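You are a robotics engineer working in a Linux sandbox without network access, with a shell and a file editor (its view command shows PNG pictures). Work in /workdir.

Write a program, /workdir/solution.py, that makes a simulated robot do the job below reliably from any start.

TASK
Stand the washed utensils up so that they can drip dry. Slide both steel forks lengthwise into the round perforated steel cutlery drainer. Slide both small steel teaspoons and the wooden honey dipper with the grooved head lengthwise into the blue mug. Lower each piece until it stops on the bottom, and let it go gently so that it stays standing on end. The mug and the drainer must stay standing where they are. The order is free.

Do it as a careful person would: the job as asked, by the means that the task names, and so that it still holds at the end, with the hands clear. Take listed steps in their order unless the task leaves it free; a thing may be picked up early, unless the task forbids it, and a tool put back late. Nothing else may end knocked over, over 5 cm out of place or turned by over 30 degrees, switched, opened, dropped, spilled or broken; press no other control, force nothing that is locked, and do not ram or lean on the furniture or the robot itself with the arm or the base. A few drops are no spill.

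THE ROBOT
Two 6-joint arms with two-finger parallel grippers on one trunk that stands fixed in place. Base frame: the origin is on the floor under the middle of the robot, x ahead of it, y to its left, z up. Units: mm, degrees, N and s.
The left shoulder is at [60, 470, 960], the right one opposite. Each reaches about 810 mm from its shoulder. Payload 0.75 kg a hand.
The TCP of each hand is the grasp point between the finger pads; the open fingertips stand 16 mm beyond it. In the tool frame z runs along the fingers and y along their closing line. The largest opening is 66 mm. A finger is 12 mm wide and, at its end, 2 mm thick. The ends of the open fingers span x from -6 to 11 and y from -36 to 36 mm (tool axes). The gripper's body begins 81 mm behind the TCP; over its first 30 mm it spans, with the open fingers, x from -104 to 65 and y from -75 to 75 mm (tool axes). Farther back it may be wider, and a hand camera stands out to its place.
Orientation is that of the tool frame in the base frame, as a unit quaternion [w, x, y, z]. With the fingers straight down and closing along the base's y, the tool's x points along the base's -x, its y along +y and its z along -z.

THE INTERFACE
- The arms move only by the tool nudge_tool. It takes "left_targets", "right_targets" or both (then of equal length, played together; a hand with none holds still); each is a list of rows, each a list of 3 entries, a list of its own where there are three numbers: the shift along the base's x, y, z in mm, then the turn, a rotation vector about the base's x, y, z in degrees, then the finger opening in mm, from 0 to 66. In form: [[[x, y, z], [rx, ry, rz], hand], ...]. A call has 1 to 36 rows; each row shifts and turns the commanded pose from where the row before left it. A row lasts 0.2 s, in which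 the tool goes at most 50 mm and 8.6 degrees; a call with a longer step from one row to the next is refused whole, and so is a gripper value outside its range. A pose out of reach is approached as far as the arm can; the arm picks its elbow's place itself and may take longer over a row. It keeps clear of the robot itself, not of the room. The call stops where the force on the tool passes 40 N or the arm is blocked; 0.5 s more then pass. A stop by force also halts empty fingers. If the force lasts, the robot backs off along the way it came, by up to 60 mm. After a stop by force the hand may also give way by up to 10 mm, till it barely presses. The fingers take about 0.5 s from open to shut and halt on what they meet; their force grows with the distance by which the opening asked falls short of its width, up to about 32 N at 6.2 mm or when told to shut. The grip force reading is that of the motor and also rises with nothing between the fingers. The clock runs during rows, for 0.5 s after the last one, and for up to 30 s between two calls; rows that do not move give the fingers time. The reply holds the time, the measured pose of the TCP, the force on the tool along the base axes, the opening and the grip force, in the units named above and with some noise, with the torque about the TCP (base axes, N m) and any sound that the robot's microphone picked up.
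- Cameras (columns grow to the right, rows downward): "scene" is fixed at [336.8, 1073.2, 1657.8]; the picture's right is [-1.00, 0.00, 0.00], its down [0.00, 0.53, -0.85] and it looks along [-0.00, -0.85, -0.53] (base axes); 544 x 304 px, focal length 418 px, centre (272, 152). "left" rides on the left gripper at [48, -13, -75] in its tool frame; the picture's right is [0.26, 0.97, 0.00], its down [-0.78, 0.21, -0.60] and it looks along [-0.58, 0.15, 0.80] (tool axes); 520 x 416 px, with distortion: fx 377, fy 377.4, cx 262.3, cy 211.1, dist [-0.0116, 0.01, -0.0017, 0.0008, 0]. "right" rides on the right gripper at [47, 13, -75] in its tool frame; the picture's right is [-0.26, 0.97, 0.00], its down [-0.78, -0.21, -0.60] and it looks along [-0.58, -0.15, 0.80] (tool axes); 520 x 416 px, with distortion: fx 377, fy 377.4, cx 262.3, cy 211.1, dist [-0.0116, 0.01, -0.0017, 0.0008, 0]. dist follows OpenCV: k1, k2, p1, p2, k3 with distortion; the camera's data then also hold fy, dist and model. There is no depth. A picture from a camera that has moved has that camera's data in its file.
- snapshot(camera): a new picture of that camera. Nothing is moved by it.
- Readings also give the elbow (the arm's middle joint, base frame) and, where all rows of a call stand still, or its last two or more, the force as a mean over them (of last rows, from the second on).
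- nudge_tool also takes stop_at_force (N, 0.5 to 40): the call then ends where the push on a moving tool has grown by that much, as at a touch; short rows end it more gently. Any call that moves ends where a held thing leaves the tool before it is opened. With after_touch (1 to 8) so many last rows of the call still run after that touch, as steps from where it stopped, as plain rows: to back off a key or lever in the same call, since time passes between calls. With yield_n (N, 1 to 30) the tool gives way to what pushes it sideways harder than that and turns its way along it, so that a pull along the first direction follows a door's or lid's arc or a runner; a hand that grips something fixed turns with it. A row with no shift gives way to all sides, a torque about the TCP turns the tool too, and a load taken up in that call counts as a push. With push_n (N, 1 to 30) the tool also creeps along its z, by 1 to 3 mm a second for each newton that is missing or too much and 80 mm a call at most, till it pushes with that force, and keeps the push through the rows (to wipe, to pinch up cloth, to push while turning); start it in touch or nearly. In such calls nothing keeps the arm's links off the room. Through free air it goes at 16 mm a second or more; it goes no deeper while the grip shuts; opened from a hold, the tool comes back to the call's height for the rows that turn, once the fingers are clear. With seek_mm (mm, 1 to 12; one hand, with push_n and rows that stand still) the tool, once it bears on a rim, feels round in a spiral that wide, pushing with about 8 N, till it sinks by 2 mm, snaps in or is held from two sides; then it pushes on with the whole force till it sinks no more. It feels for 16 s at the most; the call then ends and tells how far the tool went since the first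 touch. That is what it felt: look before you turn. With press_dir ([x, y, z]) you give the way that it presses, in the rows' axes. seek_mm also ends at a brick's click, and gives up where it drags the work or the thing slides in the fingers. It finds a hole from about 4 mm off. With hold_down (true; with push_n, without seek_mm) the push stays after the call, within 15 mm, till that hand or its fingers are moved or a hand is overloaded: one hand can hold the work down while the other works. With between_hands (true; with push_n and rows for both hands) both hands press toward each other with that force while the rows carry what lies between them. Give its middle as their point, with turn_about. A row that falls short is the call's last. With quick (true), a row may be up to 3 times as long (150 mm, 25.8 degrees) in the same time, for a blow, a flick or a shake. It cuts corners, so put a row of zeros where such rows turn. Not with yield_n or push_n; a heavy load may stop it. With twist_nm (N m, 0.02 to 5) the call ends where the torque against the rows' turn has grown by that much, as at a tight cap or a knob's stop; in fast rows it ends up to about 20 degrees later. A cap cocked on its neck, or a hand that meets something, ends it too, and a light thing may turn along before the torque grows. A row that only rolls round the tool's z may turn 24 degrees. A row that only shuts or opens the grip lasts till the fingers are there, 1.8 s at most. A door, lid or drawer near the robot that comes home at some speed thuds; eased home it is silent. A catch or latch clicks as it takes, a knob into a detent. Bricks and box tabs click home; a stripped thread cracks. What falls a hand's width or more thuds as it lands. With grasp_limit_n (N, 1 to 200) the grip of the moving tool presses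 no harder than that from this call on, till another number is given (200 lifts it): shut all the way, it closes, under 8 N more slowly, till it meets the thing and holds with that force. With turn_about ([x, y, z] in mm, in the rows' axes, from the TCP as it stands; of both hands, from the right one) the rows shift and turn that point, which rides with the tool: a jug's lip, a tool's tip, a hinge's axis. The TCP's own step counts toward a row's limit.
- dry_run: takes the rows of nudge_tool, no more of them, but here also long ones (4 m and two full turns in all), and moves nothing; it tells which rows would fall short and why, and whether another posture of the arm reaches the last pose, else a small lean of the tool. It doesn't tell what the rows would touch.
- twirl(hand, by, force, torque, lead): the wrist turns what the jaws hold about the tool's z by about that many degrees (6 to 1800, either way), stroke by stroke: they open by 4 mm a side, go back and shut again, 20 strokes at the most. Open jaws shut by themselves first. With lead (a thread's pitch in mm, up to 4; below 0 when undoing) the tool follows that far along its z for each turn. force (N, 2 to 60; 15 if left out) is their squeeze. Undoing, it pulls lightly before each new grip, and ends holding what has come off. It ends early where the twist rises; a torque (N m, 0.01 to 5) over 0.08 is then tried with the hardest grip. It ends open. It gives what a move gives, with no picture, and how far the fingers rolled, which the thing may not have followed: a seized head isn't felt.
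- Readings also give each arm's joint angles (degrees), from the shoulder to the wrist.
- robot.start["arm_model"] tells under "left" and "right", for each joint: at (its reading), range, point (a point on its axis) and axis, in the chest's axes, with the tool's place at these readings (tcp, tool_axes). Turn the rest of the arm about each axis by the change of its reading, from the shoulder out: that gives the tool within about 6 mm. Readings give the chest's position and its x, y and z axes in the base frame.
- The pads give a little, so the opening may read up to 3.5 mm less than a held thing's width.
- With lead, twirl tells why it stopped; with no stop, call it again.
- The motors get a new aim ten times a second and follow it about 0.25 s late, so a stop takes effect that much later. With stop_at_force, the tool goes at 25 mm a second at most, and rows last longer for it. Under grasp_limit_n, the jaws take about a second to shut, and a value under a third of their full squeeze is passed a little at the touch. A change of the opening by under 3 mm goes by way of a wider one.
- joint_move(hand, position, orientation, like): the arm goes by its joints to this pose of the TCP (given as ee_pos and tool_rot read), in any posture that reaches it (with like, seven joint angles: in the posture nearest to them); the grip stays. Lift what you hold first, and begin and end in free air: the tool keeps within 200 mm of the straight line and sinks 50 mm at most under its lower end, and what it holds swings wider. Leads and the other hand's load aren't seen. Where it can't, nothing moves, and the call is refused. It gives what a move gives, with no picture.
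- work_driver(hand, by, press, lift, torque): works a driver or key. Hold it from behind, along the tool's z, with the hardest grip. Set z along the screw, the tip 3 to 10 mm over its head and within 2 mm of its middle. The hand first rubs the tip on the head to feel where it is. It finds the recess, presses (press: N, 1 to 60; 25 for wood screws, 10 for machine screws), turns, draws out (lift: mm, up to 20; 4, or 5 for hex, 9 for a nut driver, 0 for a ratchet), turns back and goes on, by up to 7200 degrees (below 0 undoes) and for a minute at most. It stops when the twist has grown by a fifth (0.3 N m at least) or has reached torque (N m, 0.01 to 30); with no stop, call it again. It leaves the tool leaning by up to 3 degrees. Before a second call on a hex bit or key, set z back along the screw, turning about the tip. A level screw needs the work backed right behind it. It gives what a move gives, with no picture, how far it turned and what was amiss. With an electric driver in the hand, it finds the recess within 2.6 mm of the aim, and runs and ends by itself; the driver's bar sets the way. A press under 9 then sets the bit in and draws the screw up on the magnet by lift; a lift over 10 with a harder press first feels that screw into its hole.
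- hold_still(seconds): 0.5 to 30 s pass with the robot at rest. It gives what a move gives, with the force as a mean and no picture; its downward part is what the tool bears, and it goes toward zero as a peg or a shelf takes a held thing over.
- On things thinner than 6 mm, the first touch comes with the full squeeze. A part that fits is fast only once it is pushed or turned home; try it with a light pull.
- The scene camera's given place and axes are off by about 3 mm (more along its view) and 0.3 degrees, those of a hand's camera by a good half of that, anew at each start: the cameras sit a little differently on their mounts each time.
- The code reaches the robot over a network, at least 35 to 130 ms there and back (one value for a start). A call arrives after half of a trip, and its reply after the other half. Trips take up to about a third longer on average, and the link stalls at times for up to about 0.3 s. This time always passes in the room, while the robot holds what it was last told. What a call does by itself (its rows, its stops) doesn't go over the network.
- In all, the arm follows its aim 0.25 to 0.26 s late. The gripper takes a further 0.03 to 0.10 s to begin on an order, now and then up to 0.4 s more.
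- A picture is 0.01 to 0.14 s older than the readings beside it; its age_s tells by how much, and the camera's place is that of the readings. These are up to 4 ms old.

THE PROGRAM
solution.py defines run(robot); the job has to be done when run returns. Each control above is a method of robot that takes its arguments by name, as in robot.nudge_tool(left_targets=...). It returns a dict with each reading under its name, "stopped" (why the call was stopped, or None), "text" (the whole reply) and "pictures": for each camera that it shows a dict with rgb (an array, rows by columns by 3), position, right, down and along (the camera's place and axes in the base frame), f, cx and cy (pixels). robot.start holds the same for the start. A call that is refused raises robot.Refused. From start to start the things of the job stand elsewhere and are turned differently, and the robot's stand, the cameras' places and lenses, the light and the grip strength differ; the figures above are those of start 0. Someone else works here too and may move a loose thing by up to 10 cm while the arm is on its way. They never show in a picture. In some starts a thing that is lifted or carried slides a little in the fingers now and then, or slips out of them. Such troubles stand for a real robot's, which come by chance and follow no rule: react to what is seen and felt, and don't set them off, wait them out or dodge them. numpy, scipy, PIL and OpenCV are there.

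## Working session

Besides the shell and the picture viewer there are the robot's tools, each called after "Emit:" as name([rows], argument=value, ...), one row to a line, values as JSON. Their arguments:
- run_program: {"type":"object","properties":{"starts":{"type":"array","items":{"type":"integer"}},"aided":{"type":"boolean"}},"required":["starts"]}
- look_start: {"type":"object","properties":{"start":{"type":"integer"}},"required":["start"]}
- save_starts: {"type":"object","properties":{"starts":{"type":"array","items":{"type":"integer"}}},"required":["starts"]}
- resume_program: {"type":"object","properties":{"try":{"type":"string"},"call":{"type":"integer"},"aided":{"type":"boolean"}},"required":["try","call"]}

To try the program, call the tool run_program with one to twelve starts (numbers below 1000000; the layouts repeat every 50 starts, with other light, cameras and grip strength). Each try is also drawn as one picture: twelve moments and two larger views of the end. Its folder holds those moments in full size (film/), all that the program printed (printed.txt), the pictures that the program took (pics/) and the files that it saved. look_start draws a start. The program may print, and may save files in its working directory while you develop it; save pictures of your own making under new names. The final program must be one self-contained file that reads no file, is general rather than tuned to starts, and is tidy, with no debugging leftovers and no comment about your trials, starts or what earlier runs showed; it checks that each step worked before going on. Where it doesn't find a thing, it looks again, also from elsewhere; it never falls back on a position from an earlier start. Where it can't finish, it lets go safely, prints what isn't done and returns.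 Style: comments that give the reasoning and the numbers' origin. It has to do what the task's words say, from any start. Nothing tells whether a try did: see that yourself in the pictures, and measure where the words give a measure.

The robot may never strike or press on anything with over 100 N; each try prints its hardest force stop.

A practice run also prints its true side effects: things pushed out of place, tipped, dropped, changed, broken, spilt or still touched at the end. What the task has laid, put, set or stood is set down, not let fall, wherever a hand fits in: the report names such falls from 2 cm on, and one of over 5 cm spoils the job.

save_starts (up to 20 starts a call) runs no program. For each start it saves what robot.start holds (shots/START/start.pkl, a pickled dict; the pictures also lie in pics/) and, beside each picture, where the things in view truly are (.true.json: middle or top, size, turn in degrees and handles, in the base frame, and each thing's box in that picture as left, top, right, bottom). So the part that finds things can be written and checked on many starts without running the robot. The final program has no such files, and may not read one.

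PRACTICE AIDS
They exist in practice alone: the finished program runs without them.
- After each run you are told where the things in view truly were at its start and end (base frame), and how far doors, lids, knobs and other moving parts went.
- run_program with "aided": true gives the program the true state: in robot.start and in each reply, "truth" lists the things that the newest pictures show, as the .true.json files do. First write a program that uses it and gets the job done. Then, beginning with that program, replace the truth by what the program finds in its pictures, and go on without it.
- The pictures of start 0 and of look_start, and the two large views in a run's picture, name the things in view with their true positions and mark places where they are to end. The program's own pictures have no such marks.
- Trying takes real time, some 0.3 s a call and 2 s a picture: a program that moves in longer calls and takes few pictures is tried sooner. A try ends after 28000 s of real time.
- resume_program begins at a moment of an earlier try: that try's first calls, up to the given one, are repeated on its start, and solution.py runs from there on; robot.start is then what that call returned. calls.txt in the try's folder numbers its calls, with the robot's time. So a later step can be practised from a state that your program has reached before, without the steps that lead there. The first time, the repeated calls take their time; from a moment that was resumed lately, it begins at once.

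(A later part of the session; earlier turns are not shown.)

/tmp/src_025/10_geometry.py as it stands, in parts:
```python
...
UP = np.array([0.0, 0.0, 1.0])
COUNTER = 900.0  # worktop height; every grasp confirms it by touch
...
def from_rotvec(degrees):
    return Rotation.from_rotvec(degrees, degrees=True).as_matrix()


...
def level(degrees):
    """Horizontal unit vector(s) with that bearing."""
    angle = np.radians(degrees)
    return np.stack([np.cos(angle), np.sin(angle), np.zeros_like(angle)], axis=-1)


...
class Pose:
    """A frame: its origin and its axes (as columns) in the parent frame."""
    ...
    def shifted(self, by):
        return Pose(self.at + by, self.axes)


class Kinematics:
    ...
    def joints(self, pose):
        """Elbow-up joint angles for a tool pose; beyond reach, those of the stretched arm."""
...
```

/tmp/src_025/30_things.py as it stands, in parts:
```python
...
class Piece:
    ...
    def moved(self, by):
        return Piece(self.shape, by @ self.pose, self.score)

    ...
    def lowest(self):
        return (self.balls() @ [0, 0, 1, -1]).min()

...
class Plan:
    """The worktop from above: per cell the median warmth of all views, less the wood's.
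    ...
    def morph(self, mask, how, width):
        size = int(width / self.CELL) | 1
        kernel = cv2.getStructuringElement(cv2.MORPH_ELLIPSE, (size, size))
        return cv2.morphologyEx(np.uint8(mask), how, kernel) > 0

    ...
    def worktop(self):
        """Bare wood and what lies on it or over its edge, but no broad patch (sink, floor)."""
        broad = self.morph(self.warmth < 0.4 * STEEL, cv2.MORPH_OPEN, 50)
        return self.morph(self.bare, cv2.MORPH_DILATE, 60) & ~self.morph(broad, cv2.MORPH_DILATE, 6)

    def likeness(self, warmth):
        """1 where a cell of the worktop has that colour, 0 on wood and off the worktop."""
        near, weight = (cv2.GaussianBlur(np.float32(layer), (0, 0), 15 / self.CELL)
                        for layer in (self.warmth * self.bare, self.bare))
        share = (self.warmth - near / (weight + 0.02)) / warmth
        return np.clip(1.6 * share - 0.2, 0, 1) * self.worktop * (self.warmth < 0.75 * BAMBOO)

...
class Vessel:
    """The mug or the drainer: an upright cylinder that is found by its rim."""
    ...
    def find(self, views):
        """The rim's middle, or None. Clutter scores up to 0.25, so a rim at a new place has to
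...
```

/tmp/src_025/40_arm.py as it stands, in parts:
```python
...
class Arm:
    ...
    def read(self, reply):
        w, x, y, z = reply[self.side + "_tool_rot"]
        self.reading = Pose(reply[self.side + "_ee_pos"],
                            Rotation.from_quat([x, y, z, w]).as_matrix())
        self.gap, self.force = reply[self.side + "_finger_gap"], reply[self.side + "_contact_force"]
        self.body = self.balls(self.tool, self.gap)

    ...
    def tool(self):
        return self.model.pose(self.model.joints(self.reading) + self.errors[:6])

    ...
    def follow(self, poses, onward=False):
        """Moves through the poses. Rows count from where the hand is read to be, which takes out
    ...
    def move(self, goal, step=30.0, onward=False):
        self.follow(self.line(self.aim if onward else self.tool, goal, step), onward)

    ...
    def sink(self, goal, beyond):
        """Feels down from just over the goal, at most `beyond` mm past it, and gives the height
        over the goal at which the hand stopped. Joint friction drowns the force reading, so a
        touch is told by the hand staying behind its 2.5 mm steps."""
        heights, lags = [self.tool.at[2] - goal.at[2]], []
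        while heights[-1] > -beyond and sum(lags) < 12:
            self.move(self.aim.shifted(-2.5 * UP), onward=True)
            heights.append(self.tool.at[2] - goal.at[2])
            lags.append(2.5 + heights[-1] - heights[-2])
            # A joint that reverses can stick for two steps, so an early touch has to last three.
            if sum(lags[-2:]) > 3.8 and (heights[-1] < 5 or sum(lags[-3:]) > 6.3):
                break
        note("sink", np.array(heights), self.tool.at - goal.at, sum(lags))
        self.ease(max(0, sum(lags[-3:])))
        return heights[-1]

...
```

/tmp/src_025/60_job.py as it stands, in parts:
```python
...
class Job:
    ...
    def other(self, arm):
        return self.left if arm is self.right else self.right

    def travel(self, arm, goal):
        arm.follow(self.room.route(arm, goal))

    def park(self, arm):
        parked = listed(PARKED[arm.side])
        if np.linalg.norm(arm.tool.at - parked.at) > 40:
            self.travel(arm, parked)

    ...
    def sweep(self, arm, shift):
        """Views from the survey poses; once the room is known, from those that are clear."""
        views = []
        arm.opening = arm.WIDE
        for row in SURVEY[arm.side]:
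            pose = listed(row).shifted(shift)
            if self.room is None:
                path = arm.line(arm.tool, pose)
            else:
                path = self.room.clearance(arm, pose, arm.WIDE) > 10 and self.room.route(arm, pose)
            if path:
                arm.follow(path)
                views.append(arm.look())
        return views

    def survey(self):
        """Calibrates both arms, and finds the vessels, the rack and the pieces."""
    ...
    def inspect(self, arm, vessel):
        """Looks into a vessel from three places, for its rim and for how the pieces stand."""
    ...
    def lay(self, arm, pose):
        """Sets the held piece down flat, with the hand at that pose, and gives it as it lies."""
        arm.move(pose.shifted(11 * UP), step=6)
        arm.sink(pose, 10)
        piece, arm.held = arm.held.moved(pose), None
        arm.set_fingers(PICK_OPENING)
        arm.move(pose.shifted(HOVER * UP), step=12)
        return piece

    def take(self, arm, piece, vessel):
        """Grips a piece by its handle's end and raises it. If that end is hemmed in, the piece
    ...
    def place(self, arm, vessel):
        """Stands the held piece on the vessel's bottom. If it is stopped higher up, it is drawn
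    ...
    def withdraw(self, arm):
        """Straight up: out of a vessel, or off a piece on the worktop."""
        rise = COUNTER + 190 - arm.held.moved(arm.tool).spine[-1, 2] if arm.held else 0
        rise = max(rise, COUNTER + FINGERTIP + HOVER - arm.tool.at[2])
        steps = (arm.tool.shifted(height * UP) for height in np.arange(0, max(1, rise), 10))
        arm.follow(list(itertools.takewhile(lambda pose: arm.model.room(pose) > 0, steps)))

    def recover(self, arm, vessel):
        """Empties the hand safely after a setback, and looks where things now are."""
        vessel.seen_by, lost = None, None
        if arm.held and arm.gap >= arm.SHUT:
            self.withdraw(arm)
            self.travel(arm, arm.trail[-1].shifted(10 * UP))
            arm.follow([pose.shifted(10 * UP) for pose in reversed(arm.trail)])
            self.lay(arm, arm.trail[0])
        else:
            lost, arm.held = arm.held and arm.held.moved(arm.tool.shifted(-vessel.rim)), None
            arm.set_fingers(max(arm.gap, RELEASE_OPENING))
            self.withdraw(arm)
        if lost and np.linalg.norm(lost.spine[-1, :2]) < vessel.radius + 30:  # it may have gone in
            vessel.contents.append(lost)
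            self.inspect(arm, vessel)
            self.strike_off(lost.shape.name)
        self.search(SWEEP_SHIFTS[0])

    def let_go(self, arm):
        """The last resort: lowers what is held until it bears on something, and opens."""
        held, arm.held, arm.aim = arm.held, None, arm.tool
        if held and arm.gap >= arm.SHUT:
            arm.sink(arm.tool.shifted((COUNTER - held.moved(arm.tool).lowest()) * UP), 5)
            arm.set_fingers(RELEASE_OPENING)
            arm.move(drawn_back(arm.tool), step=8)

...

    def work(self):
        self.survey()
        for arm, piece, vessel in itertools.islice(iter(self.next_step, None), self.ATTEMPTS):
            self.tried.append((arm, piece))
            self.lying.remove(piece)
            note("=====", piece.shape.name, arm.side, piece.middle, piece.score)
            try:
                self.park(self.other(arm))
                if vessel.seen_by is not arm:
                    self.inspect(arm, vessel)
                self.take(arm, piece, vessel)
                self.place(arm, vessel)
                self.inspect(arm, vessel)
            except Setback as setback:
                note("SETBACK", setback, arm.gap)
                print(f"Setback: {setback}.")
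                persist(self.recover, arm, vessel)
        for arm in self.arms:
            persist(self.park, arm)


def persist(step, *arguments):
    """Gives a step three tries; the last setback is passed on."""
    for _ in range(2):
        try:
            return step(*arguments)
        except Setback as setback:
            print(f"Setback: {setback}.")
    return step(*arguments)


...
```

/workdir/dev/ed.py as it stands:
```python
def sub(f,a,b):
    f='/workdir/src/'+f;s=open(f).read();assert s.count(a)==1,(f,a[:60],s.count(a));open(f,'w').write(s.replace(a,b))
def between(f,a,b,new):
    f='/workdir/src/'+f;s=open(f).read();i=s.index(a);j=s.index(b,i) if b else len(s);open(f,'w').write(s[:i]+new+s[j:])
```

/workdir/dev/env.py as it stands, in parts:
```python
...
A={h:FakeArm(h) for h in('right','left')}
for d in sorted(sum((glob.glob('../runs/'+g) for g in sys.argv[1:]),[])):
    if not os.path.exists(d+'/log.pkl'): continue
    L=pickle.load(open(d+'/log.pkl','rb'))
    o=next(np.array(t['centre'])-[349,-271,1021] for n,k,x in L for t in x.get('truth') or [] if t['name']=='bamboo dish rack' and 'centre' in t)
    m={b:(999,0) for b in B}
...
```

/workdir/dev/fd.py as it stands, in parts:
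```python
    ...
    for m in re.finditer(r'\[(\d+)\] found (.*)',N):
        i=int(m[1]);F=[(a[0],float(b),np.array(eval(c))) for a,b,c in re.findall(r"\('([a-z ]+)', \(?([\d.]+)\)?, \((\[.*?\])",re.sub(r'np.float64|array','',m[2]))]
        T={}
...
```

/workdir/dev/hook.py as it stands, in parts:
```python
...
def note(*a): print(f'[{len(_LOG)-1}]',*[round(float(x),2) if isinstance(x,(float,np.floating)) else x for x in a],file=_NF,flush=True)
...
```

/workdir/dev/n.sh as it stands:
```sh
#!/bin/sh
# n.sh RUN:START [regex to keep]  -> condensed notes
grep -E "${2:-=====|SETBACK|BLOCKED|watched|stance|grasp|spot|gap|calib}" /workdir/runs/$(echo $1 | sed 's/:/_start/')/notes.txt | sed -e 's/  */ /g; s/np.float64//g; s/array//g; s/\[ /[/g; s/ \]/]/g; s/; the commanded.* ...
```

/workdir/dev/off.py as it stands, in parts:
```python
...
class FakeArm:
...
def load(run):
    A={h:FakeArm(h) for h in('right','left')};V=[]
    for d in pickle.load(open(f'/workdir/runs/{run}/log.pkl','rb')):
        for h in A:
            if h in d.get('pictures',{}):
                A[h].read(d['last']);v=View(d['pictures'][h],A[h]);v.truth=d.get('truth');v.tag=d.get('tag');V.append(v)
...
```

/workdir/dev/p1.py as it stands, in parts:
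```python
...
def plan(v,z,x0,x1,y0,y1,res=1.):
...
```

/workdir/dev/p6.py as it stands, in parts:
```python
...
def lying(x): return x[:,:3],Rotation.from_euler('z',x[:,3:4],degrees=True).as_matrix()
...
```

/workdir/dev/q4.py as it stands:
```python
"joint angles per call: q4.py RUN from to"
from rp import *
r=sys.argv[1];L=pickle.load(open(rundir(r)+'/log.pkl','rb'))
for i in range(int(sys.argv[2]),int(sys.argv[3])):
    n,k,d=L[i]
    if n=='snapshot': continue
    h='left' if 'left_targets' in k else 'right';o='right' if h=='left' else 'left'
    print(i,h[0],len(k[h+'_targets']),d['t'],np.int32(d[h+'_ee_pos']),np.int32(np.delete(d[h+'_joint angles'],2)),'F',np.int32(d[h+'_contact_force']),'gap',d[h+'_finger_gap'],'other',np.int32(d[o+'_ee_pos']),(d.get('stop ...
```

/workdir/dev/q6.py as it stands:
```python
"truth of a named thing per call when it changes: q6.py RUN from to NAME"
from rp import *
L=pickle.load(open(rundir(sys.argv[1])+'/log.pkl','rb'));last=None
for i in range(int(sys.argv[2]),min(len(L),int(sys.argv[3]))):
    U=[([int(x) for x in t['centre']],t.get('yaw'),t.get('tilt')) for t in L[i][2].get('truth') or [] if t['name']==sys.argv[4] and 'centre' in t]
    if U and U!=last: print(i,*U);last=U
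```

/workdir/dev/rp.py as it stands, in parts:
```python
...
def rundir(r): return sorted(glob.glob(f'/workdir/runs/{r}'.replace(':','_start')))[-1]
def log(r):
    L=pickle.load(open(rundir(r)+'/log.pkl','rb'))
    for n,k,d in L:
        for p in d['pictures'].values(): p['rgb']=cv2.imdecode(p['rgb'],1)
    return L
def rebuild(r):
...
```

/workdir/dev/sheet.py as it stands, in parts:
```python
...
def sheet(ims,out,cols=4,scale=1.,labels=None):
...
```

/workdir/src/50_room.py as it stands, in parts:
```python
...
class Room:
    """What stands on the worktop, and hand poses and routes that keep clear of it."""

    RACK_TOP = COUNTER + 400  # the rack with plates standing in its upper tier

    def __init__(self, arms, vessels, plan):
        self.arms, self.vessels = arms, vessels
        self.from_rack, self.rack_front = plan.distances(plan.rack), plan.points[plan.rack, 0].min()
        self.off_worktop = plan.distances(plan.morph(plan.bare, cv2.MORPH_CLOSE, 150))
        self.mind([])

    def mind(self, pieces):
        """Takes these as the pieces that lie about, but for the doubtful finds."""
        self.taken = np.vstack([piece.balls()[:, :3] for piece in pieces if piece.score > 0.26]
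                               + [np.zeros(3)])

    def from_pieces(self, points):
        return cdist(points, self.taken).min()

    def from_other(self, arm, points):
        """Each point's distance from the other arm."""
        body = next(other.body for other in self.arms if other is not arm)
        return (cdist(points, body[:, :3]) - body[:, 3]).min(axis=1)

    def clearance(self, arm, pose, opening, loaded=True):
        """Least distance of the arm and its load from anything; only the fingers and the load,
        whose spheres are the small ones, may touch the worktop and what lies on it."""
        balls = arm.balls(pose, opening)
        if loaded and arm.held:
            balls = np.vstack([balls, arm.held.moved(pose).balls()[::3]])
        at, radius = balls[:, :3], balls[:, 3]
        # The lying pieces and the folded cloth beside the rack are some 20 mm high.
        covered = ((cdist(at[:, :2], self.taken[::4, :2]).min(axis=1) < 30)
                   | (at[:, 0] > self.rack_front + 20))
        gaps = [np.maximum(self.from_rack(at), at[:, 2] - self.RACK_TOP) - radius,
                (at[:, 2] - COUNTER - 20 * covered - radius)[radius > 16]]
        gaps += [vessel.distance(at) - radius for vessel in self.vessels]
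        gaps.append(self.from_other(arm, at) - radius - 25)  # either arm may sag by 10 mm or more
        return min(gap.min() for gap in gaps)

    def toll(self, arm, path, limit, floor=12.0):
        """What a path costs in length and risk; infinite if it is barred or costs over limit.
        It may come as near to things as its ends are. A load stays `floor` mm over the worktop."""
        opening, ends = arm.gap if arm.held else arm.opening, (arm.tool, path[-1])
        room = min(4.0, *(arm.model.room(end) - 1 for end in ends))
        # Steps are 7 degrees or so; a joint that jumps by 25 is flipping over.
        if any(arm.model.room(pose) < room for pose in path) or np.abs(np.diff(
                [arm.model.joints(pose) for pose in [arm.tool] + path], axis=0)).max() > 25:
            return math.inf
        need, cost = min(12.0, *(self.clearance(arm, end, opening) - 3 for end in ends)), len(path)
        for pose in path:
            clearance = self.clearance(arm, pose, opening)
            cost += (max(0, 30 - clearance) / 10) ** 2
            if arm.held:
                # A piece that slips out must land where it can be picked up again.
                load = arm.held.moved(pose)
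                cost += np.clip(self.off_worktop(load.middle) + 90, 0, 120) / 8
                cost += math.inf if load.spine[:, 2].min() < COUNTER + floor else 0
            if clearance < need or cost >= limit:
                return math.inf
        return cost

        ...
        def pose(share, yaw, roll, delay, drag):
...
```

```bash
cd /workdir/dev; cat fake.py; sed -n 326,345p ../src/30_things.py; cat fs.py | head -30; python3 fs.py 2>&1 | tail -20
```

```text
"planner check without the simulator: python3 dev/fake.py FROM TO [verbose]"
import os;os.chdir('/workdir');os.environ['OMP_NUM_THREADS']=os.environ['OPENBLAS_NUM_THREADS']='1'
from off import *
import off,types
from lay import things
JJ=[];NOTES=[];off.note=lambda*a:NOTES.append(a)
SH={'fork':FORK,'teaspoon':DEEP_SPOON,'small spoon':FLAT_SPOON,'honey dipper':DIPPER}
class A(Arm):
    tool=None
    def __init__(s,side): 
        s.tool=listed(PARKED[side]);Arm.__init__(s,types.SimpleNamespace(start=START),side);s.steep=0
    def follow(s,poses,onward=False):
        if poses is None: raise Setback('no way, line %s'%[sys._getframe(k).f_code.co_name for k in(1,2)])
        if s.held is not None and sys._getframe(1).f_code.co_name=='travel': NOTES.append(('steep',max(-p.axes[2,2] for p in poses),len(poses),float(max(JJ[0].room.off_worktop(s.held.moved(p).middle) for p in poses))))
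        s.aim=s.tool=poses[-1];s.gap=max(s.opening,8);s.body=s.balls(s.tool,s.gap)
    def send(s,rows): s.gap=max(s.opening,8)
    def look(s,*a): c=s.tool@s.lens.eye();return types.SimpleNamespace(camera=lambda:c,against=lambda*a:0)
    def sink(s,goal,*a): s.follow([goal]);return 0.
def build(n):
    T=[t for t in things(n) if 'centre' in t];g=lambda k:[t for t in T if t['name']==k]
    sh=np.array(g('small spoon')[0]['centre'])-[409,284,902];off.Arm=lambda r,side:A(side);J=Job(None)
    m=g('mug')[0];J.mug.rim=np.array([*m['centre'][:2],995])-18.5*level(m['yaw']);J.mug.handle=m['yaw']
    J.drainer.rim=np.array([*(g('cutlery drainer')[0]['centre'] if g('cutlery drainer') else sh+[610,-129,0])[:2],1035.])
    P=Plan.__new__(Plan);x,y=np.mgrid[150:750:2.,-540:420:2.];P.points=np.dstack([x,y,x*0+906]);u=P.points-sh
    o=(u-[651,94,0])@turn('z',10);P.rack=np.maximum.accumulate((abs(o[...,0])<180)&(abs(o[...,1])<126),0);P.bare=(u[...,0]>295)&(u[...,1]>-315)&(u[...,1]<365)
    J.room=Room(J.arms,J.vessels,P);ps=[]
    for t in T:
        if t['name'] in SH:
            s=SH[t['name']];yaw=t['yaw']+{'small spoon':90,'honey dipper':-90}.get(t['name'],0)
            ps.append(Piece(s,Pose(np.array([*t['centre'][:2],900])-s.length/2*level(yaw),turn('z',yaw)),.5))
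    J.lying=list(ps);J.survey=lambda:0;J.search=lambda*a:0;off.fit_hanging=lambda v,h,t:(h,np.zeros(3))
    for v in J.vessels: v.find=lambda a,v=v:v.rim.copy() if a else None;v.find_contents=v.find_handle=lambda a:0
    off.fit_lying=lambda v,s,m,y,known:Piece(s,Pose(m-s.length/2*level(y),turn('z',y)),.5)
    JJ[:]=[J];return J
def f(x): return '%.2g'%x if isinstance(x,float) and abs(x)<10 else '%d'%x if isinstance(x,float) else str(np.int32(x)).replace('\n','') if isinstance(x,(np.ndarray,list)) else str(x)
if __name__=='__main__':
    off.print=lambda*a:0;ALL={}
    for n in range(int(sys.argv[1]),int(sys.argv[2])):
        NOTES.clear();t=time.time();J=build(n)
        try: J.work()
        except Setback as e: NOTES.append(('SETBACK',e))
        ALL[n]=list(NOTES)
        for a in NOTES:
            if len(sys.argv)>3 and a[0] in('=====','stance','raising','looked','steep','grasp') or a[0]=='SETBACK' or a[0]=='spot' : print(n,*map(f,a))
        if len(sys.argv)>3: print('time',time.time()-t)
    pickle.dump(ALL,open(f'/tmp/fake{sys.argv[1]}.pkl','wb'))
        if not len(points):
            return None
        feet = points[points[:, 0] < points[:, 0].min() + 100]
        left, right = (feet[(feet @ level(toward)).argmax()] for toward in (135, -135))
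        note("rack", np.linalg.norm(left - right), bearing(left - right) - 90, (left + right) / 2)
        if abs(np.linalg.norm(left - right) - 240) > 30:
            return None
        offset = (self.points - (left + right) / 2) @ turn("z", bearing(left - right) - 90)
        # The upper rails overhang the feet by about 10 mm.
        return np.maximum.accumulate((offset[..., 0] > -12) & (np.abs(offset[..., 1]) < 133))


class Vessel:
    """The mug or the drainer: an upright cylinder that is found by its rim."""

    def __init__(self, name, radius, height, depth, wanted):
        self.name, self.radius, self.inside = name, radius, radius - 2.5
        self.height, self.depth = height, depth
        self.wanted = wanted  # names of the pieces that belong in it
        self.ring = radius * level(np.arange(0, 360, 7.5))
import pickle,glob,numpy as np,collections
np.set_printoptions(precision=1,suppress=True,linewidth=200)
A={}
for f in('/tmp/fake0.pkl','/tmp/fake25.pkl'): A.update(pickle.load(open(f,'rb')))
S=collections.defaultdict(list)
for n,N in A.items():
    P=[]
    for a in N:
        if a[0]=='=====': P.append([])
        P[-1].append(a)
    for k,Q in enumerate(P):
        st=[a for a in Q if a[0]=='stance' and len(a)>3]
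        if not st or k>4 or any(a[0]=='SETBACK' for a in Q): continue
        a=st[-1]
        for nm,j in(('lean',5),('wall',7),('apart',8),('clear',9),('room',10),('cost',11)): S[k,nm].append(a[j])
        S[k,'gx'].append([b for b in Q if b[0]=='grasp'][-1][2])
        b=[b for b in Q if b[0]=='raising' and b[1]==a[1]][0];S[k,'yaw'].append(abs(b[2]));S[k,'rcost'].append(b[6])
        S[k,'steep'].append(10*max(abs(b[1]) for b in Q if b[0]=='steep'));S[k,'off'].append(max(b[3] for b in Q if b[0]=='steep'))
        i=[b[0] for b in Q].index('steep');W=[b for b in Q[i+1:i+3] if b[0]=='looked'];S[k,'nw'].append(len(W));S[k,'hid']+=[100*b[3] for b in W]
for k in range(5): print(k,*[f"{nm}{np.int32(np.rint(np.percentile(v,[0,10,50,90,100]))).tolist()}".replace(' ','') for (j,nm),v in S.items() if j==k])
0 lean[9,9,12,12,12] wall[26,26,33,35,35] apart[468,477,491,508,511] clear[4,11,11,14,20] room[15,22,30,41,45] cost[0,0,1,3,9] gx[20,20,20,28,28] yaw[0,20,40,80,80] rcost[19,41,55,77,119] steep[2,2,3,3,3] off[-138,-132,-109,-84,-72] nw[2,2,2,2,2] hid[0,0,8,17,17]
1 lean[9,9,9,12,19] wall[21,24,26,29,33] apart[0,4,8,12,14] clear[4,9,14,19,20] room[12,17,23,35,45] cost[1,1,3,6,12] gx[20,20,20,28,28] yaw[0,0,0,42,140] rcost[19,20,24,36,82] steep[2,2,2,3,4] off[-168,-152,-128,-104,-90] nw[2,2,2,2,2] hid[0,0,8,17,17]
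2 lean[9,9,12,15,15] wall[6,7,11,12,14] apart[459,462,484,496,501] clear[6,9,13,14,15] room[9,11,23,31,40] cost[0,0,0,3,6] gx[14,14,14,14,14] yaw[0,0,0,60,80] rcost[15,26,46,66,89] steep[1,1,2,3,4] off[-118,-94,-52,-4,12] nw[2,2,2,2,2] hid[0,0,0,0,0]
3 lean[9,12,15,15,15] wall[6,7,7,10,10] apart[3,5,7,8,11] clear[6,9,15,18,18] room[9,16,25,39,45] cost[1,1,3,5,8] gx[14,14,14,14,20] yaw[0,0,0,102,240] rcost[15,16,27,68,281] steep[0,0,2,2,3] off[-118,-88,-46,-16,16] nw[2,2,2,2,2] hid[0,0,0,0,0]
4 lean[9,9,9,9,12] wall[6,6,7,7,10] apart[-2,1,4,7,8] clear[4,6,12,18,23] room[9,16,28,42,50] cost[1,1,2,6,12] gx[22,22,22,30,30] yaw[0,0,0,260,260] rcost[17,19,22,92,123] steep[0,0,1,1,2] off[-126,-107,-56,-28,-20] nw[2,2,2,2,2] hid[0,0,0,0,8]
```

```bash
cd /workdir/dev; cat > cn.py <<'E'
"saves each run's bare mask with the true corner"
from rp import *
import glob
out={}
for d in sorted(sum((glob.glob('../runs/'+g) for g in sys.argv[2:]),[])):
    if not os.path.exists(d+'/log.pkl'): continue
    r=d[8:];A,V=rebuild(r);S=list(V.values())[:18]
    T={t['name']:t for v in S for t in v.truth if 'centre' in t}
    o=np.array(T['bamboo dish rack']['centre'])-[349,-271,1021]
    vs=[Vessel("drainer", 57, 135, 132, []),Vessel("mug", 38, 95, 90, [])]
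    vs[0].rim=vs[0].find([v for v in S if v.arm is A['right']]);vs[1].rim=vs[1].find(S)
    p=Plan(S,vs);out[r]=(o,p.warmth,p.rack)
pickle.dump(out,open(sys.argv[1],'wb'))
E
(python3 cn.py /tmp/cn0.pkl '020_*' '022_*' '019_*' > /dev/null &  python3 cn.py /tmp/cn1.pkl '023_*' '025_*' '018_*' >/dev/null; wait); ls -la /tmp/cn?.pkl
```

```text
-rw-r--r-- 1 agent agent 17284079 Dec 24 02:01 /tmp/cn0.pkl
-rw-r--r-- 1 agent agent 13683267 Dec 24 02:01 /tmp/cn1.pkl
```

```bash
cd /workdir/dev; cat > cn2.py <<'E'
from rp import *
D={}
for f in (0,1): D.update(pickle.load(open(f'/tmp/cn{f}.pkl','rb')))
E=[];ims=[]
for r,(o,w,rack) in D.items():
    P=Plan.__new__(Plan);x,y=np.mgrid[150:750:2.,-540:420:2.];P.points=np.dstack([x,y,x*0+906]);P.warmth=w
    _,patches=cv2.connectedComponents(np.uint8(P.morph(P.bare,cv2.MORPH_CLOSE,30)))
    top=P.points[patches==np.bincount(patches[patches>0]).argmax()]
    c=top[(top@level(135)).argmax()]
    top2=P.points[P.bare];c2=top2[(top2@level(135)).argmax()]
    E.append([*(c-o)[:2],*(c2-o)[:2]]);
    if abs(np.array(E[-1])).max()>15: print(r,E[-1]);ims.append(np.dstack([np.uint8(P.bare)*255]*3)[::-1,::-1].copy())
print(len(E),np.percentile(E,[0,10,50,90,100],axis=0))
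if ims: sheet(ims[:9],'/workdir/v/a.png',3,0.8,range(9))
E
python3 cn2.py | sed 's/np.float64//g'
```

```text
019_start18 [(18.0), (-13.0), (18.0), (-13.0)]
020_start28 [(16.0), (-5.0), (16.0), (-5.0)]
022_start32 [(18.0), (-5.0), (18.0), (-5.0)]
022_start38 [(16.0), (-3.0), (16.0), (-3.0)]
023_start46 [(6.0), (-37.0), (6.0), (-37.0)]
025_start46 [(6.0), (-39.0), (6.0), (-39.0)]
43 [[-10. -39. -10. -39.]
 [ -2. -13.  -2. -13.]
 [  4.  -7.   4.  -7.]
 [ 14.  -3.  14.  -3.]
 [ 18.  -1.  18.  -1.]]
```

```bash
cd /workdir/dev; sed -i 's/^    c=top\[.*/    t=P.points[P.bare];c=np.array([np.percentile(t[:,0],1),np.percentile(t[:,1],99),0])/; s/abs(np.array(E\[-1\]))/abs(np.array(E[-1][:2]))/' cn2.py; python3 cn2.py | sed 's/np.float64//g'
```

```text
019_start18 [(-2.0), (-21.0), (18.0), (-13.0)]
019_start24 [(0.0), (-17.0), (4.0), (-13.0)]
023_start42 [(2.0), (-17.0), (4.0), (-15.0)]
43 [[ -8. -21. -10. -39.]
 [ -2. -15.  -2. -13.]
 [  2. -11.   4.  -7.]
 [  6.  -7.  14.  -3.]
 [ 10.  -3.  18.  -1.]]
```

```bash
cd /workdir/dev; cat > sk.py <<'E'
"force readings in the steps of each sink"
import pickle,glob,re,numpy as np,sys
np.set_printoptions(precision=1,suppress=True,linewidth=200)
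free=[];last=[]
for d in sorted(sum((glob.glob('../runs/'+g) for g in sys.argv[1:]),[])):
    try: L=pickle.load(open(d+'/log.pkl','rb'))
    except Exception: continue
    for m in re.finditer(r'\[(\d+)\] sink \[([^\]]*)\]',open(d+'/notes.txt').read()):
        i=int(m[1]);H=np.array(m[2].split(),float);n=len(H)-1
        if n>20 or n<1: continue
        h='left' if 'left_targets' in L[i][1] else 'right'
        F=np.array([L[j][2][h+'_contact_force'][2] for j in range(i-n+1,i+1)]);lag=2.5+np.diff(H)
        free+=list(F[:-4]);last.append(F[-1])
        if F[-1]>30 or (n>4 and F[:-4].max()>13): print(d[8:],i,'gap',L[i][2][h+'_finger_gap'],H[1:],F)
print(len(free),np.percentile(free,[0,1,50,90,99,100]),len(last),np.percentile(last,[0,10,50,90,99,100]))
E
python3 sk.py '020_*' '022_*' '023_*' '025_*' | cut -c1-200 | tail -32
```

```text
025_start9 56 gap 31.3 [8.9 5.8 3.6 1.5 1.4 1.5] [ 7.9  7.5  7.8 12.6 22.8 31.1]
971 [0.4 3.4 6.1 7.1 8.  8.5] 408 [ 4.9  7.2 16.9 21.4 27.2 31.1]
```

```bash
cd /workdir/dev; sed -e "s/^        if F\[-1\]>30.*/        if L[i][2][h+'_ee_pos'][2]>960 and d.count('025'): print(d[8:],i,H[-4:],F[-4:])/" sk.py > sk2.py; python3 sk2.py '025_*' | cut -c1-200 | tail -40
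```

```text
025_start2 165 [3.5 2.1 1.8 1.6] [4.5 4.7 6.2 6.6]
025_start2 244 [7.4 6.9 6.7 6.5] [6.4 5.8 6.5 7.7]
025_start2 302 [1.5 0.7 0.3 0.1] [4.8 6.6 5.2 8. ]
025_start2 359 [2.9 0.4 0.4 0.2] [5.  5.2 7.5 6.1]
025_start2 427 [6.3 4.2 4.1 4. ] [5.4 5.8 7.4 8.5]
025_start20 86 [1.7 0.5 0.2 0. ] [5.7 5.8 6.4 8.5]
025_start20 141 [2.7 0.4 0.3 0.2] [5.1 5.  6.6 6.5]
025_start20 205 [5.1 1.9 1.6 1.4] [5.1 5.2 7.  7.2]
025_start20 291 [2.4 0.5 0.5 0.1] [4.9 5.7 6.9 7.9]
025_start20 365 [2.  0.6 0.6 0.5] [4.7 6.1 5.7 8.4]
025_start43 86 [5.3 1.2 0.8 0.7] [3.8 4.6 4.2 5.3]
025_start43 142 [-0.2 -2.7 -2.9 -3.1] [4.8 5.9 7.2 7.4]
025_start43 202 [3.8 1.5 1.4 1.4] [6.6 5.6 7.2 7.4]
025_start44 115 [ 1.4  0.2  0.1 -0.1] [4.9 5.  5.7 7.1]
025_start44 170 [ 2.3  0.6 -0.1 -0.5] [6.8 6.2 8.3 7.5]
025_start44 230 [4.6 2.7 2.6 2.5] [6.6 6.4 4.7 7.1]
025_start44 347 [5.2 2.8 2.8 2.6] [5.7 6.  6.7 7.2]
025_start44 419 [5.3 1.6 1.3 1.2] [5.2 4.6 5.5 7.5]
025_start45 89 [4.9 1.9 1.4 1.2] [5.5 4.7 5.4 7.8]
025_start45 145 [4.8 3.  2.3 2.1] [6.9 6.6 7.7 8.2]
025_start45 208 [7.1 3.2 3.2 3.2] [5.8 5.7 4.8 6.7]
025_start45 287 [4.2 1.7 1.3 1.3] [5.  6.8 6.3 7.5]
025_start45 388 [4.9 2.9 2.9 2.7] [6.9 8.  9.3 9.2]
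025_start46 166 [5.2 2.3 2.2 2. ] [4.6 4.2 5.7 5.8]
025_start46 223 [-1.1 -2.2 -2.5 -2.8] [5.8 6.5 7.9 7.8]
025_start46 286 [3.3 2.1 1.9 1.7] [5.4 6.3 7.6 7.9]
025_start46 344 [3.9 2.1 2.  2. ] [6.5 7.  7.3 8.8]
025_start46 418 [4.7 2.4 2.1 2. ] [5.4 4.3 7.7 8.5]
025_start49 204 [4.1 1.6 0.7 0.6] [4.2 5.5 4.8 6.3]
025_start49 269 [2.7 1.2 0.6 0.1] [6.7 7.  8.2 8.7]
025_start49 351 [3.7 1.7 1.3 1.2] [4.8 5.8 7.6 7.2]
025_start49 502 [3.  1.6 1.6 1.4] [5.5 6.6 8.  8.2]
219 [1.7 3.  6.  7.  7.7 8.2] 88 [ 5.3  7.2 17.2 21.2 28.6 31.1]
```

```bash
cd /workdir/dev; cat > /tmp/e1.py <<'E'
import sys;sys.path.insert(0,'/workdir/dev')
from ed import *
sub('30_things.py','''    def likeness(self, warmth):''','''    def corner(self):
        """The worktop's front left corner, within 10 mm; stray patches of wood colour are ignored."""
        x, y, _ = self.points[self.bare].T
        return np.array([np.percentile(x, 1), np.percentile(y, 99) + 10, COUNTER])

    def likeness(self, warmth):''')
sub('50_room.py','''    RACK_TOP = COUNTER + 400  # the rack with plates standing in its upper tier
''','''    RACK_TOP = COUNTER + 400  # the rack with plates standing in its upper tier
    # Boxes round the kitchen's fittings, as measured from the worktop's front left corner.
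    FITTINGS = np.array([[(205, 20, 0), (900, 900, 1500)],  # the door frame and its wall
                         [(265, -2000, 550), (900, 20, 1500)],  # the wall cupboards
                         [(360, -500, 0), (900, -400, 260)],  # the pot of cooking utensils
                         [(425, -620, 0), (900, -500, 220)],  # the wire caddy
                         [(370, -1100, 0), (900, -940, 550)]])  # the tap
''')
sub('50_room.py','''        self.mind([])

''','''        self.fittings = self.FITTINGS + plan.corner()
        self.mind([])

''')
sub('50_room.py','''    def from_other(self, arm, points):''','''    def from_fittings(self, points):
        nearest = np.clip(points, self.fittings[:, :1], self.fittings[:, 1:])
        return np.linalg.norm(points - nearest, axis=-1).min(axis=0)

    def from_other(self, arm, points):''')
sub('50_room.py','''        gaps = [np.maximum(self.from_rack(at), at[:, 2] - self.RACK_TOP) - radius,
''','''        gaps = [np.maximum(self.from_rack(at), at[:, 2] - self.RACK_TOP) - radius,
                self.from_fittings(at) - radius,
''')
sub('50_room.py','''        need, cost = min(12.0, *(self.clearance(arm, end, opening) - 3 for end in ends)), len(path)
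''','''        need, cost = min(12.0, *(self.clearance(arm, end, opening) - 3 for end in ends)), len(path)
        if arm.held:
            floor = min(floor, *(arm.held.moved(end).lowest() - COUNTER - 3 for end in ends))
''')
sub('50_room.py','''                cost += math.inf if load.spine[:, 2].min() < COUNTER + floor else 0''','''                cost += math.inf if load.spine[:, 2].min() < COUNTER + floor else 0''')
sub('50_room.py','''        It may come as near to things as its ends are. A load stays `floor` mm over the worktop."""''','''        A load stays `floor` mm over the worktop. It may come as near to things as its ends are."""''')
sub('40_arm.py','''over the goal at which the hand stopped. Joint friction drowns the force reading, so a
        touch is told by the hand staying behind its 2.5 mm steps."""''','''over the goal at which the hand stopped. Joint friction, up to 9 N on the way down, drowns
        a light touch in the force reading, so that is told by the hand lagging behind its steps."""''')
sub('40_arm.py','''            if sum(lags[-2:]) > 3.8 and (heights[-1] < 5 or sum(lags[-3:]) > 6.3):
                break''','''            stalled = sum(lags[-2:]) > 3.8 and (heights[-1] < 5 or sum(lags[-3:]) > 6.3)
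            if stalled or self.force[2] > 18:
                break''')
sub('60_job.py','''        arm.move(pose.shifted(11 * UP), step=6)
        arm.sink(pose, 10)''','''        arm.trail = [pose]
        arm.move(pose.shifted(11 * UP), step=6)
        arm.sink(pose, 10)''')
sub('60_job.py','''        arm.follow(path)
        arm.trail += path
''','''        arm.trail += path or []
        arm.follow(path)
''')
sub('60_job.py','''    def recover(self, arm, vessel):''','''    def put_back(self, arm):
        """Lays the held piece down again, by the way that it was raised."""
        spine = arm.held.spine
        offs = [np.abs(pose.out(spine) - arm.tool.out(spine)).max() for pose in arm.trail]
        if min(offs) < 25:  # it is still on that way
            del arm.trail[np.argmin(offs) + 1:]
        else:
            self.withdraw(arm)
            self.travel(arm, arm.trail[-1].shifted(10 * UP))
        arm.follow([pose.shifted(10 * UP) for pose in reversed(arm.trail)])
        self.lay(arm, arm.trail[0])

    def recover(self, arm, vessel):''')
sub('60_job.py','''            self.withdraw(arm)
            self.travel(arm, arm.trail[-1].shifted(10 * UP))
            arm.follow([pose.shifted(10 * UP) for pose in reversed(arm.trail)])
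            self.lay(arm, arm.trail[0])
        else:
            lost,''','''            self.put_back(arm)
        else:
            lost,''')
between('60_job.py','    def work(self):','def persist(','''    def attempt(self, arm, piece, vessel):
        self.tried.append((arm, piece))
        self.lying.remove(piece)
        note("=====", piece.shape.name, arm.side, piece.middle, piece.score)
        self.park(self.other(arm))
        if vessel.seen_by is not arm:
            self.inspect(arm, vessel)
        self.take(arm, piece, vessel)
        self.place(arm, vessel)
        self.inspect(arm, vessel)

    def work(self):
        self.survey()
        steps = iter(partial(persist, self.next_step), None)
        for arm, piece, vessel in itertools.islice(steps, self.ATTEMPTS):
            try:
                self.attempt(arm, piece, vessel)
            except Setback as setback:
                note("SETBACK", setback, arm.gap)
                print(f"Setback: {setback}.")
                try:
                    persist(self.recover, arm, vessel)
                except Setback:
                    self.let_go(arm)
                    self.recover(arm, vessel)
        for arm in self.arms:
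            persist(self.park, arm)


''')
E
cat ed.py; python3 /tmp/e1.py; grep -n "def lowest" -A4 ../src/*.py; sed -n '/def work/,$p' ../src/60_job.py | tail -32; python3 ev.py 025_start44 | grep -v "MOVED \(fork\|teasp\|small\|honey\)"; python3 ev.py 025_start46 | grep -v "MOVED \(fork\|teasp\|small\|honey\)"
```

```text
def sub(f,a,b):
    f='/workdir/src/'+f;s=open(f).read();assert s.count(a)==1,(f,a[:60],s.count(a));open(f,'w').write(s.replace(a,b))
def between(f,a,b,new):
    f='/workdir/src/'+f;s=open(f).read();i=s.index(a);j=s.index(b,i) if b else len(s);open(f,'w').write(s[:i]+new+s[j:])
../src/30_things.py:112:    def lowest(self):
../src/30_things.py-113-        return (self.balls() @ [0, 0, 1, -1]).min()
../src/30_things.py-114-
../src/30_things.py-115-    def hand(self, x, tilt=0.0, roll=0.0):
../src/30_things.py-116-        """The hand that straddles the lying piece at x, fingertips on the worktop."""
                note("SETBACK", setback, arm.gap)
                print(f"Setback: {setback}.")
                try:
                    persist(self.recover, arm, vessel)
                except Setback:
                    self.let_go(arm)
                    self.recover(arm, vessel)
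        for arm in self.arms:
            persist(self.park, arm)


def persist(step, *arguments):
    """Gives a step three tries; the last setback is passed on."""
    for _ in range(2):
        try:
            return step(*arguments)
        except Setback as setback:
            print(f"Setback: {setback}.")
    return step(*arguments)


def run(robot):
    job = Job(robot)
    try:
        job.work()
    except Exception as trouble:  # whatever ends the work, the hands have to be emptied safely
        _tb.print_exc()  # DEV
        print(f"Giving up: {trouble}.")
        for arm, step in itertools.product(job.arms, (job.let_go, job.park)):
            with contextlib.suppress(Setback):
                persist(step, arm)
    job.report()
025_start44
   88 141.9 MOVED cutlery drainer 4 [ 564. -179.  967.] -73.0 0 hands [292, 629]
   258 470.1 stopped in row 8 (left hand): the held thing left the tool; the commanded pose is now the measured one
   423 777.8 in hand honey dipper [-57.6  -1.7   5.5] -> [-59.   -6.7  18. ] gap 10.7
025_start46
   421 796.5 in hand honey dipper [-56.3  -1.1   8.6] -> [-54.    1.2   3.9] gap 10.9
```

```bash
cd /workdir/dev; ./n.sh 025:44 '=====|SETBACK|BLOCKED|watched|stance|grasp|spot|raising|inspected|looked' 150 | head -18; python3 q6.py 025:44 1 120 "cutlery drainer" | cut -c1-150; python3 q4.py 025:44 84 90
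```

```text
[39] ===== fork right [298.4 -277. 905.5] 0.42
[41] looked right [-37. -7.9 240.5] 0.19
[43] looked right [-9.9 -42.5 198.] 0.25
[45] looked right [51.2 -139. 199.6] 0.12
[45] inspected drainer [562.9 -173.8 1030.5] None []
[45] grasp fork none
[45] grasp fork 98 0 0 64.74 0.0
[59] spot [3.6 -29.8 0.] 0.0 0.75
[71] grasp fork 20 0 0 23.74 0.0
[86] stance -1 12 180 0 9 [-21.8 -4.6 0.] 29.05 511.11 12.35 27.65 4.48
[86] raising -1 240 -40 1 [46.8 195. -17.4] 372.11
[86] stance 1 84 210 0 9 [8.5 -19. 0.] 26.35 474.91 14.65 25.16 3.02
[86] raising 1 -40 0 1 [46.8 195. -17.4] 66.36
[87] stance 1.0 84 210 0 9 [8.5 -19. 0.] 26.35 474.91 14.65 25.16 2.61
[91] looked left [-304.8 69.6 121.1] 0.0
[95] looked left [-253.4 114.2 168.1] 0.08
[99] watched 2 [-1.7 -0.7 0.] 0.38 [-4. 0. -3.6]
[99] stance 1.0 84 210 0 12 [5.6 -12.6 0.] 32.68 476.6 11.43 26.86 2.08
1 ([560, -179, 967], -72.0, 0)
88 ([564, -179, 967], -73.0, 0)
84 r 3 126.1 [ 294 -238  916] [ 44   1 116   0  62 132] F [-3 -4  3] gap 29.9 other [ 300  353 1175]  
85 r 3 127.2 [ 293 -238  916] [ 44   1 116   0  62 132] F [-3 -4  0] gap 29.9 other [ 300  353 1175]  
86 r 3 128.6 [ 293 -238  916] [ 44   1 116   0  62 132] F [-5 -6  0] gap 10.7 other [ 300  353 1174]  
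87 r 19 137.9 [ 356 -206 1122] [ 33 -24 140 147  29  27] F [11  6  2] gap 10.7 other [ 300  353 1174]  
88 r 14 141.9 [ 586 -235 1252] [  4  30  55 103  77  94] F [-21  -1  -7] gap 10.7 other [ 300  353 1174]  
89 l 36 149.9 [ 316   80 1183] [ 73  14  57 -41  95   4] F [-4 14 -7] gap 66.1 other [ 586 -236 1252]  
```

```bash
cd /workdir/dev; cat > pa.py <<'E'
"rows of one call as poses: pa.py RUN call tiplen cx cy radius top"
from rp import *
L=pickle.load(open(rundir(sys.argv[1])+'/log.pkl','rb'));c=int(sys.argv[2]);tl,cx,cy,R,top=map(float,sys.argv[3:8])
E=pickle.load(open(rundir(sys.argv[1])+'/err2.pkl','rb'))
k=L[c][1];h='left' if 'left_targets' in k else 'right';a=FakeArm(h)
a.read(next(L[j][2] for j in range(c-1,0,-1) if L[j][0]!='snapshot'));p=a.reading
for s,r,g in k[h+'_targets']:
    p=Pose(p.at+s,from_rotvec(r)@p.axes);q=a.model.joints(p);T=a.model.pose(q+E[h][:6]);t=T.out([-tl,0,5])
    print(T.at,np.int32(q),'tip',t,'radial %.0f over %.0f'%(np.hypot(t[0]-cx,t[1]-cy)-R,t[2]-top))
print(L[c][2]['text'][-400:])
E
python3 pa.py 025:44 88 175 560 -179 57 1035
```

```text
[ 380.4 -200.7 1124.2] [ 29 -18 137 144  37  30] tip [ 382.3 -188.8  949.5] radial 121 over -85
[ 397.8 -203.1 1134.7] [ 25 -14 135 141  45  33] tip [ 404.2 -178.7  961.5] radial 99 over -74
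[ 415.3 -205.5 1145.3] [ 22 -10 131 139  51  37] tip [ 425.2 -170.2  974.1] radial 78 over -61
[ 432.7 -207.9 1155.8] [ 19  -6 127 136  57  40] tip [ 445.  -163.3  987. ] radial 59 over -48
[ 450.1 -210.3 1166.4] [ 17  -2 123 133  61  44] tip [ 463.7 -158.2  999.8] radial 42 over -35
[ 467.5 -212.7 1176.9] [ 14   0 117 130  65  48] tip [ 481.2 -154.8 1012.2] radial 25 over -23
[ 484.9 -215.  1187.4] [ 12   4 111 126  68  52] tip [ 497.6 -153.4 1024.1] radial 10 over -11
[ 502.3 -217.4 1198. ] [ 10   8 104 123  71  57] tip [ 513.  -153.9 1035.2] radial -4 over 0
[ 519.7 -219.8 1208.5] [  9  12  96 119  73  63] tip [ 527.4 -156.4 1045.5] radial -17 over 10
[ 537.1 -222.1 1219. ] [  7  16  88 115  74  69] tip [ 541.  -160.8 1055. ] radial -31 over 20
[ 554.5 -224.4 1229.5] [  6  20  78 111  75  77] tip [ 553.9 -167.3 1064. ] radial -44 over 29
[ 571.9 -226.8 1239.9] [  5  25  67 106  77  85] tip [ 566.2 -175.7 1072.6] radial -50 over 38
[ 589.2 -229.1 1250.3] [  4  31  54 101  78  95] tip [ 577.8 -185.9 1081.1] radial -38 over 46
[ 589.2 -229.1 1250.3] [  4  31  54 101  78  95] tip [ 577.8 -185.9 1081.1] radial -38 over 46
, 0.57]
right_contact_force: [-21.9, -1.1, -7.1]
right_wrist_torque: [0.13, 0.09, -0.37]
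right_finger_gap: 10.7
right_gripper_force: 33.0
right_joint angles: [4.8, 30.9, 0.0, 55.6, 103.4, 77.8, 94.7]
right_elbow: [265.2, -452.9, 1187.0]
right joints allow a turn about the tool's z of: [80.0, -270.0]
chest position: [-0.2, -0.1, 959.9]
chest axes: [[1.0, 0.0, 0.0], [0.0, 1.0, 0.0], [0.0, 0.0, 1.0]]
```

```bash
cd /workdir; sed -n 1,135p src/30_things.py; grep -n "def distance(self" -A22 src/30_things.py
```

```text
# ---------------------------------------------------------------- finding the things

# Warmth (see View.warmth) less that of the worktop; a property of the material, not the light.
STEEL, BEECH, BAMBOO, BLUE = -0.12, 0.075, 0.18, -0.6


class Shape:
    """A utensil, measured in close-up pictures. Its frame has the origin under the handle's end,
    x toward the head and z up as it lies. Rows: x, half width, half thickness, height."""

    def __init__(self, name, warmth, grips, middles, rows):
        self.name, self.warmth, self.rows = name, warmth, np.array(rows, float)
        self.grips = grips  # x of grips that keep the fingers over the rim, the best first
        self.middles = middles  # likewise of grips by which it can be moved aside
        self.length = self.rows[-1, 0]
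        self.flatness = 1 - self.rows[1, 2] / self.rows[1, 1]  # of the handle; 0 if it is round
        self.stations = np.linspace(0, self.length, 50)

    def face_down(self):
        """The same turned over, at the slope at which its weight rests lowest."""
        x, wide, thick, height = self.rows.T
        heights = np.outer(np.linspace(-0.2, 0.2, 81), x) - height
        heights -= (heights - thick).min(axis=1, keepdims=True)
        height = heights[(heights @ (wide * np.gradient(x))).argmin()]
        return Shape(self.name, self.warmth, self.grips, self.middles,
                     np.column_stack([x, wide, thick, height]))

    def section(self, x):
        """Half width, half thickness and height at x."""
        return [np.interp(x, self.rows[:, 0], column) for column in self.rows.T[1:]]

    def spine(self, x=None):
        """Points on the middle line."""
        x = self.stations if x is None else np.asarray(x, float)
        return np.stack([x, 0 * x, self.section(x)[2]], axis=-1)

    @cached_property
    def balls(self):
        """Spheres (x, y, z, radius) along both edges and the middle, for clearances."""
        x = np.linspace(0, self.length, 21)
        wide, thick, height = self.section(x)
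        return np.unique(np.vstack([np.column_stack([x, side * (wide - thick), height, thick])
                                    for side in (-1, 0, 1)]), axis=0)

    def outline(self, at, axes, eye):
        """Closed silhouettes as seen from eye, one for each of many poses."""
        # The points crowd at both ends, which alone tell where the piece is lengthwise.
        x = np.append(self.stations[:-3], self.length - np.linspace(7, 0, 11))
        spine = self.spine(x) @ axes.transpose(0, 2, 1) + at[:, None]
        side = unit(np.cross(axes[:, :, 0], at - eye))
        away = np.cross(side, axes[:, :, 0])
        wide, thick, _ = self.section(x)
        reach = np.hypot(np.outer((side * axes[:, :, 1]).sum(1), wide),
                         np.outer((side * axes[:, :, 2]).sum(1), thick))[..., None]
        # Seen at a slant, the silhouette of a tapering part wanders round its cross-section.
        slant = (spine - eye) @ axes[:, :, :1] / ((spine - eye) @ away[..., None])
        sine = np.clip(np.gradient(thick, x)[:, None] * slant, -0.8, 0.8)
        spine = spine + thick[:, None] * sine * away[:, None]
        reach = reach * np.sqrt(1 - sine ** 2) * side[:, None]
        head, end = (np.linspace(0.7, -0.7, count)[:, None] for count in (5, 15))
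        return np.concatenate([spine + reach, spine[:, -1:] + head * reach[:, -1:],
                               (spine - reach)[:, ::-1], spine[:, :1] - end * reach[:, :1]], axis=1)

    def stencils(self, yaw, cell):
        """Plan-view kernels: the inside less a band around it, and the outline's direction."""
        half = int((self.length / 2 + 10) / cell)
        grid = np.mgrid[-half:half + 1, -half:half + 1].transpose(1, 2, 0) * cell
        x, y = grid @ level(yaw)[:2], np.abs(grid @ level(yaw + 90)[:2])
        outside = np.maximum(y - self.section(x + self.length / 2)[0], np.abs(x) - self.length / 2)
        inside = np.clip(0.5 - outside / cell, 0, 1)
        band = np.clip((3 - np.abs(outside - 5)) / cell, 0, 1)
        normal = np.gradient(inside, axis=0) + 1j * np.gradient(inside, axis=1)
        edge = normal * np.exp(1j * np.angle(normal)) / np.abs(normal).sum()
        return np.float32([inside / inside.sum() - band / band.sum(), edge.real, edge.imag])


FORK = Shape("fork", STEEL, (20, 14, 28, 36), (98, 113, 78, 58), [
    (0, 3.5, 1.5, 2), (4, 5.5, 1.5, 2), (30, 5.3, 1.5, 4), (80, 3.9, 1.5, 9.5), (106, 2.8, 1.5, 12),
    (112, 3.3, 1.5, 12), (120, 7.3, 1.5, 11), (132, 11, 1.5, 7), (145, 12.4, 1.5, 3),
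    (160, 12.4, 1, 2), (178, 11.7, 1, 10), (195, 11, 1, 20)])
# Pinched at its high, thin neck, this one rolls on its bowl; so the lower places come first.
DEEP_SPOON = Shape("teaspoon", STEEL, (14, 20, 26), (45, 58, 70, 81), [
    (0, 2, 1, 2), (3, 4.5, 1, 2), (40, 3.6, 1, 6), (62, 2.6, 1, 10), (84, 2.2, 1, 13),
    (92, 2.9, 1, 12.5), (97, 8.1, 2, 11), (105, 13.4, 4, 9), (115, 14.6, 4, 8), (125, 13, 4, 8),
    (134, 8.8, 2, 9), (140, 3, 1, 9)])
FLAT_SPOON = Shape("teaspoon", STEEL, (14, 20, 26), (70, 81, 56, 42), [
    (0, 2, 1, 2), (5, 4.3, 1, 2), (62, 4.6, 1, 2), (80, 6.4, 1, 2), (93, 9, 1, 3),
    (108, 13.7, 2, 4), (122, 15.5, 2, 4), (132, 13.5, 2, 4), (138, 8, 1, 5), (140, 3, 1, 5)])
DIPPER = Shape("honey dipper", BEECH, (22, 14, 30, 38), (79, 92, 63, 47), [
    (0, 3, 3, 4), (3, 3.7, 3.7, 4), (121, 3.7, 3.7, 11), (123, 9, 9, 11), (130, 12, 12, 12),
    (148, 12, 12, 13), (153, 8, 8, 13), (158, 3, 3, 13.5)])
SHAPES = [FORK, DEEP_SPOON, FLAT_SPOON, DIPPER]
FALLEN = [FORK.face_down(), DEEP_SPOON.face_down()]  # the others look much alike either way up


class Piece:
    """A utensil at a pose, and how well the pictures bear that out."""

    def __init__(self, shape, pose, score=0.0):
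        self.shape, self.pose, self.score = shape, pose, score
        self.spine = pose.out(shape.spine())
        self.middle = self.spine.mean(axis=0)

    def moved(self, by):
        return Piece(self.shape, by @ self.pose, self.score)

    def balls(self):
        return np.column_stack([self.pose.out(self.shape.balls[:, :3]), self.shape.balls[:, 3]])

    def lowest(self):
        return (self.balls() @ [0, 0, 1, -1]).min()

    def hand(self, x, tilt=0.0, roll=0.0):
        """The hand that straddles the lying piece at x, fingertips on the worktop."""
        axes, grip = hand_axes(bearing(self.pose.axes[:, 0]), tilt, roll), self.shape.spine(x)
        return Pose(self.pose.out(grip) - axes[:, 2] * (grip[2] / axes[2, 2] + FINGERTIP), axes)

    def overlaps(self, other):
        """Whether two finds are the same thing; crossing ones share less than half their length."""
        return np.mean(cdist(self.spine, other.spine).min(axis=1) < 14) > 0.5


def outline_score(views, outline, blur):
    """How well closed 3-d outlines lie on edges of their own direction: 0 by chance, 1 at best.

    outline(eye) gives an array of candidates by points by 3."""
    total = seen = 0.0
    for view in views:
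        camera = view.camera()
        pixels = view.pixels(outline(camera.at), camera)
        field = view.sample(view.edges[blur], pixels)
        u, v = np.moveaxis(np.roll(pixels, 1, axis=1) - np.roll(pixels, -1, axis=1), 2, 0)
        total += (((v * v - u * u) * field[..., 0] - 2 * u * v * field[..., 1])
447:    def distance(self, points):
448-        """From the vessel taken as solid, with its handle and what stands in it."""
449-        offset = points - self.rim
450-        aside = np.linalg.norm(offset[:, :2], axis=1) - self.radius
451-        if self.handle is not None:
452-            ear = offset - (self.radius + 20) * level(self.handle)
453-            aside = np.minimum(aside, np.linalg.norm(ear[:, :2], axis=1) - 18)
454-        above = offset[:, 2]
455-        distance = np.where((aside > 0) & (above > 0), np.hypot(aside, above),
456-                            np.maximum(aside, above))
457-        for piece in self.contents:
458-            distance = np.minimum(distance, cdist(offset, piece.spine[:25:3]).min(axis=1) - 4)
459-        return distance
460-
461-
462-def wood_warmth(views):
463-    """The worktop's warmth in one camera: it fills most of the brighter half of the survey."""
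464-    light = np.concatenate([view.logs[view.free > 0][::20, 0] for view in views])
465-    warmth = np.concatenate([view.warmth[view.free > 0][::20] for view in views])
466-    return float(np.median(warmth[light > np.percentile(light, 70)]))
```

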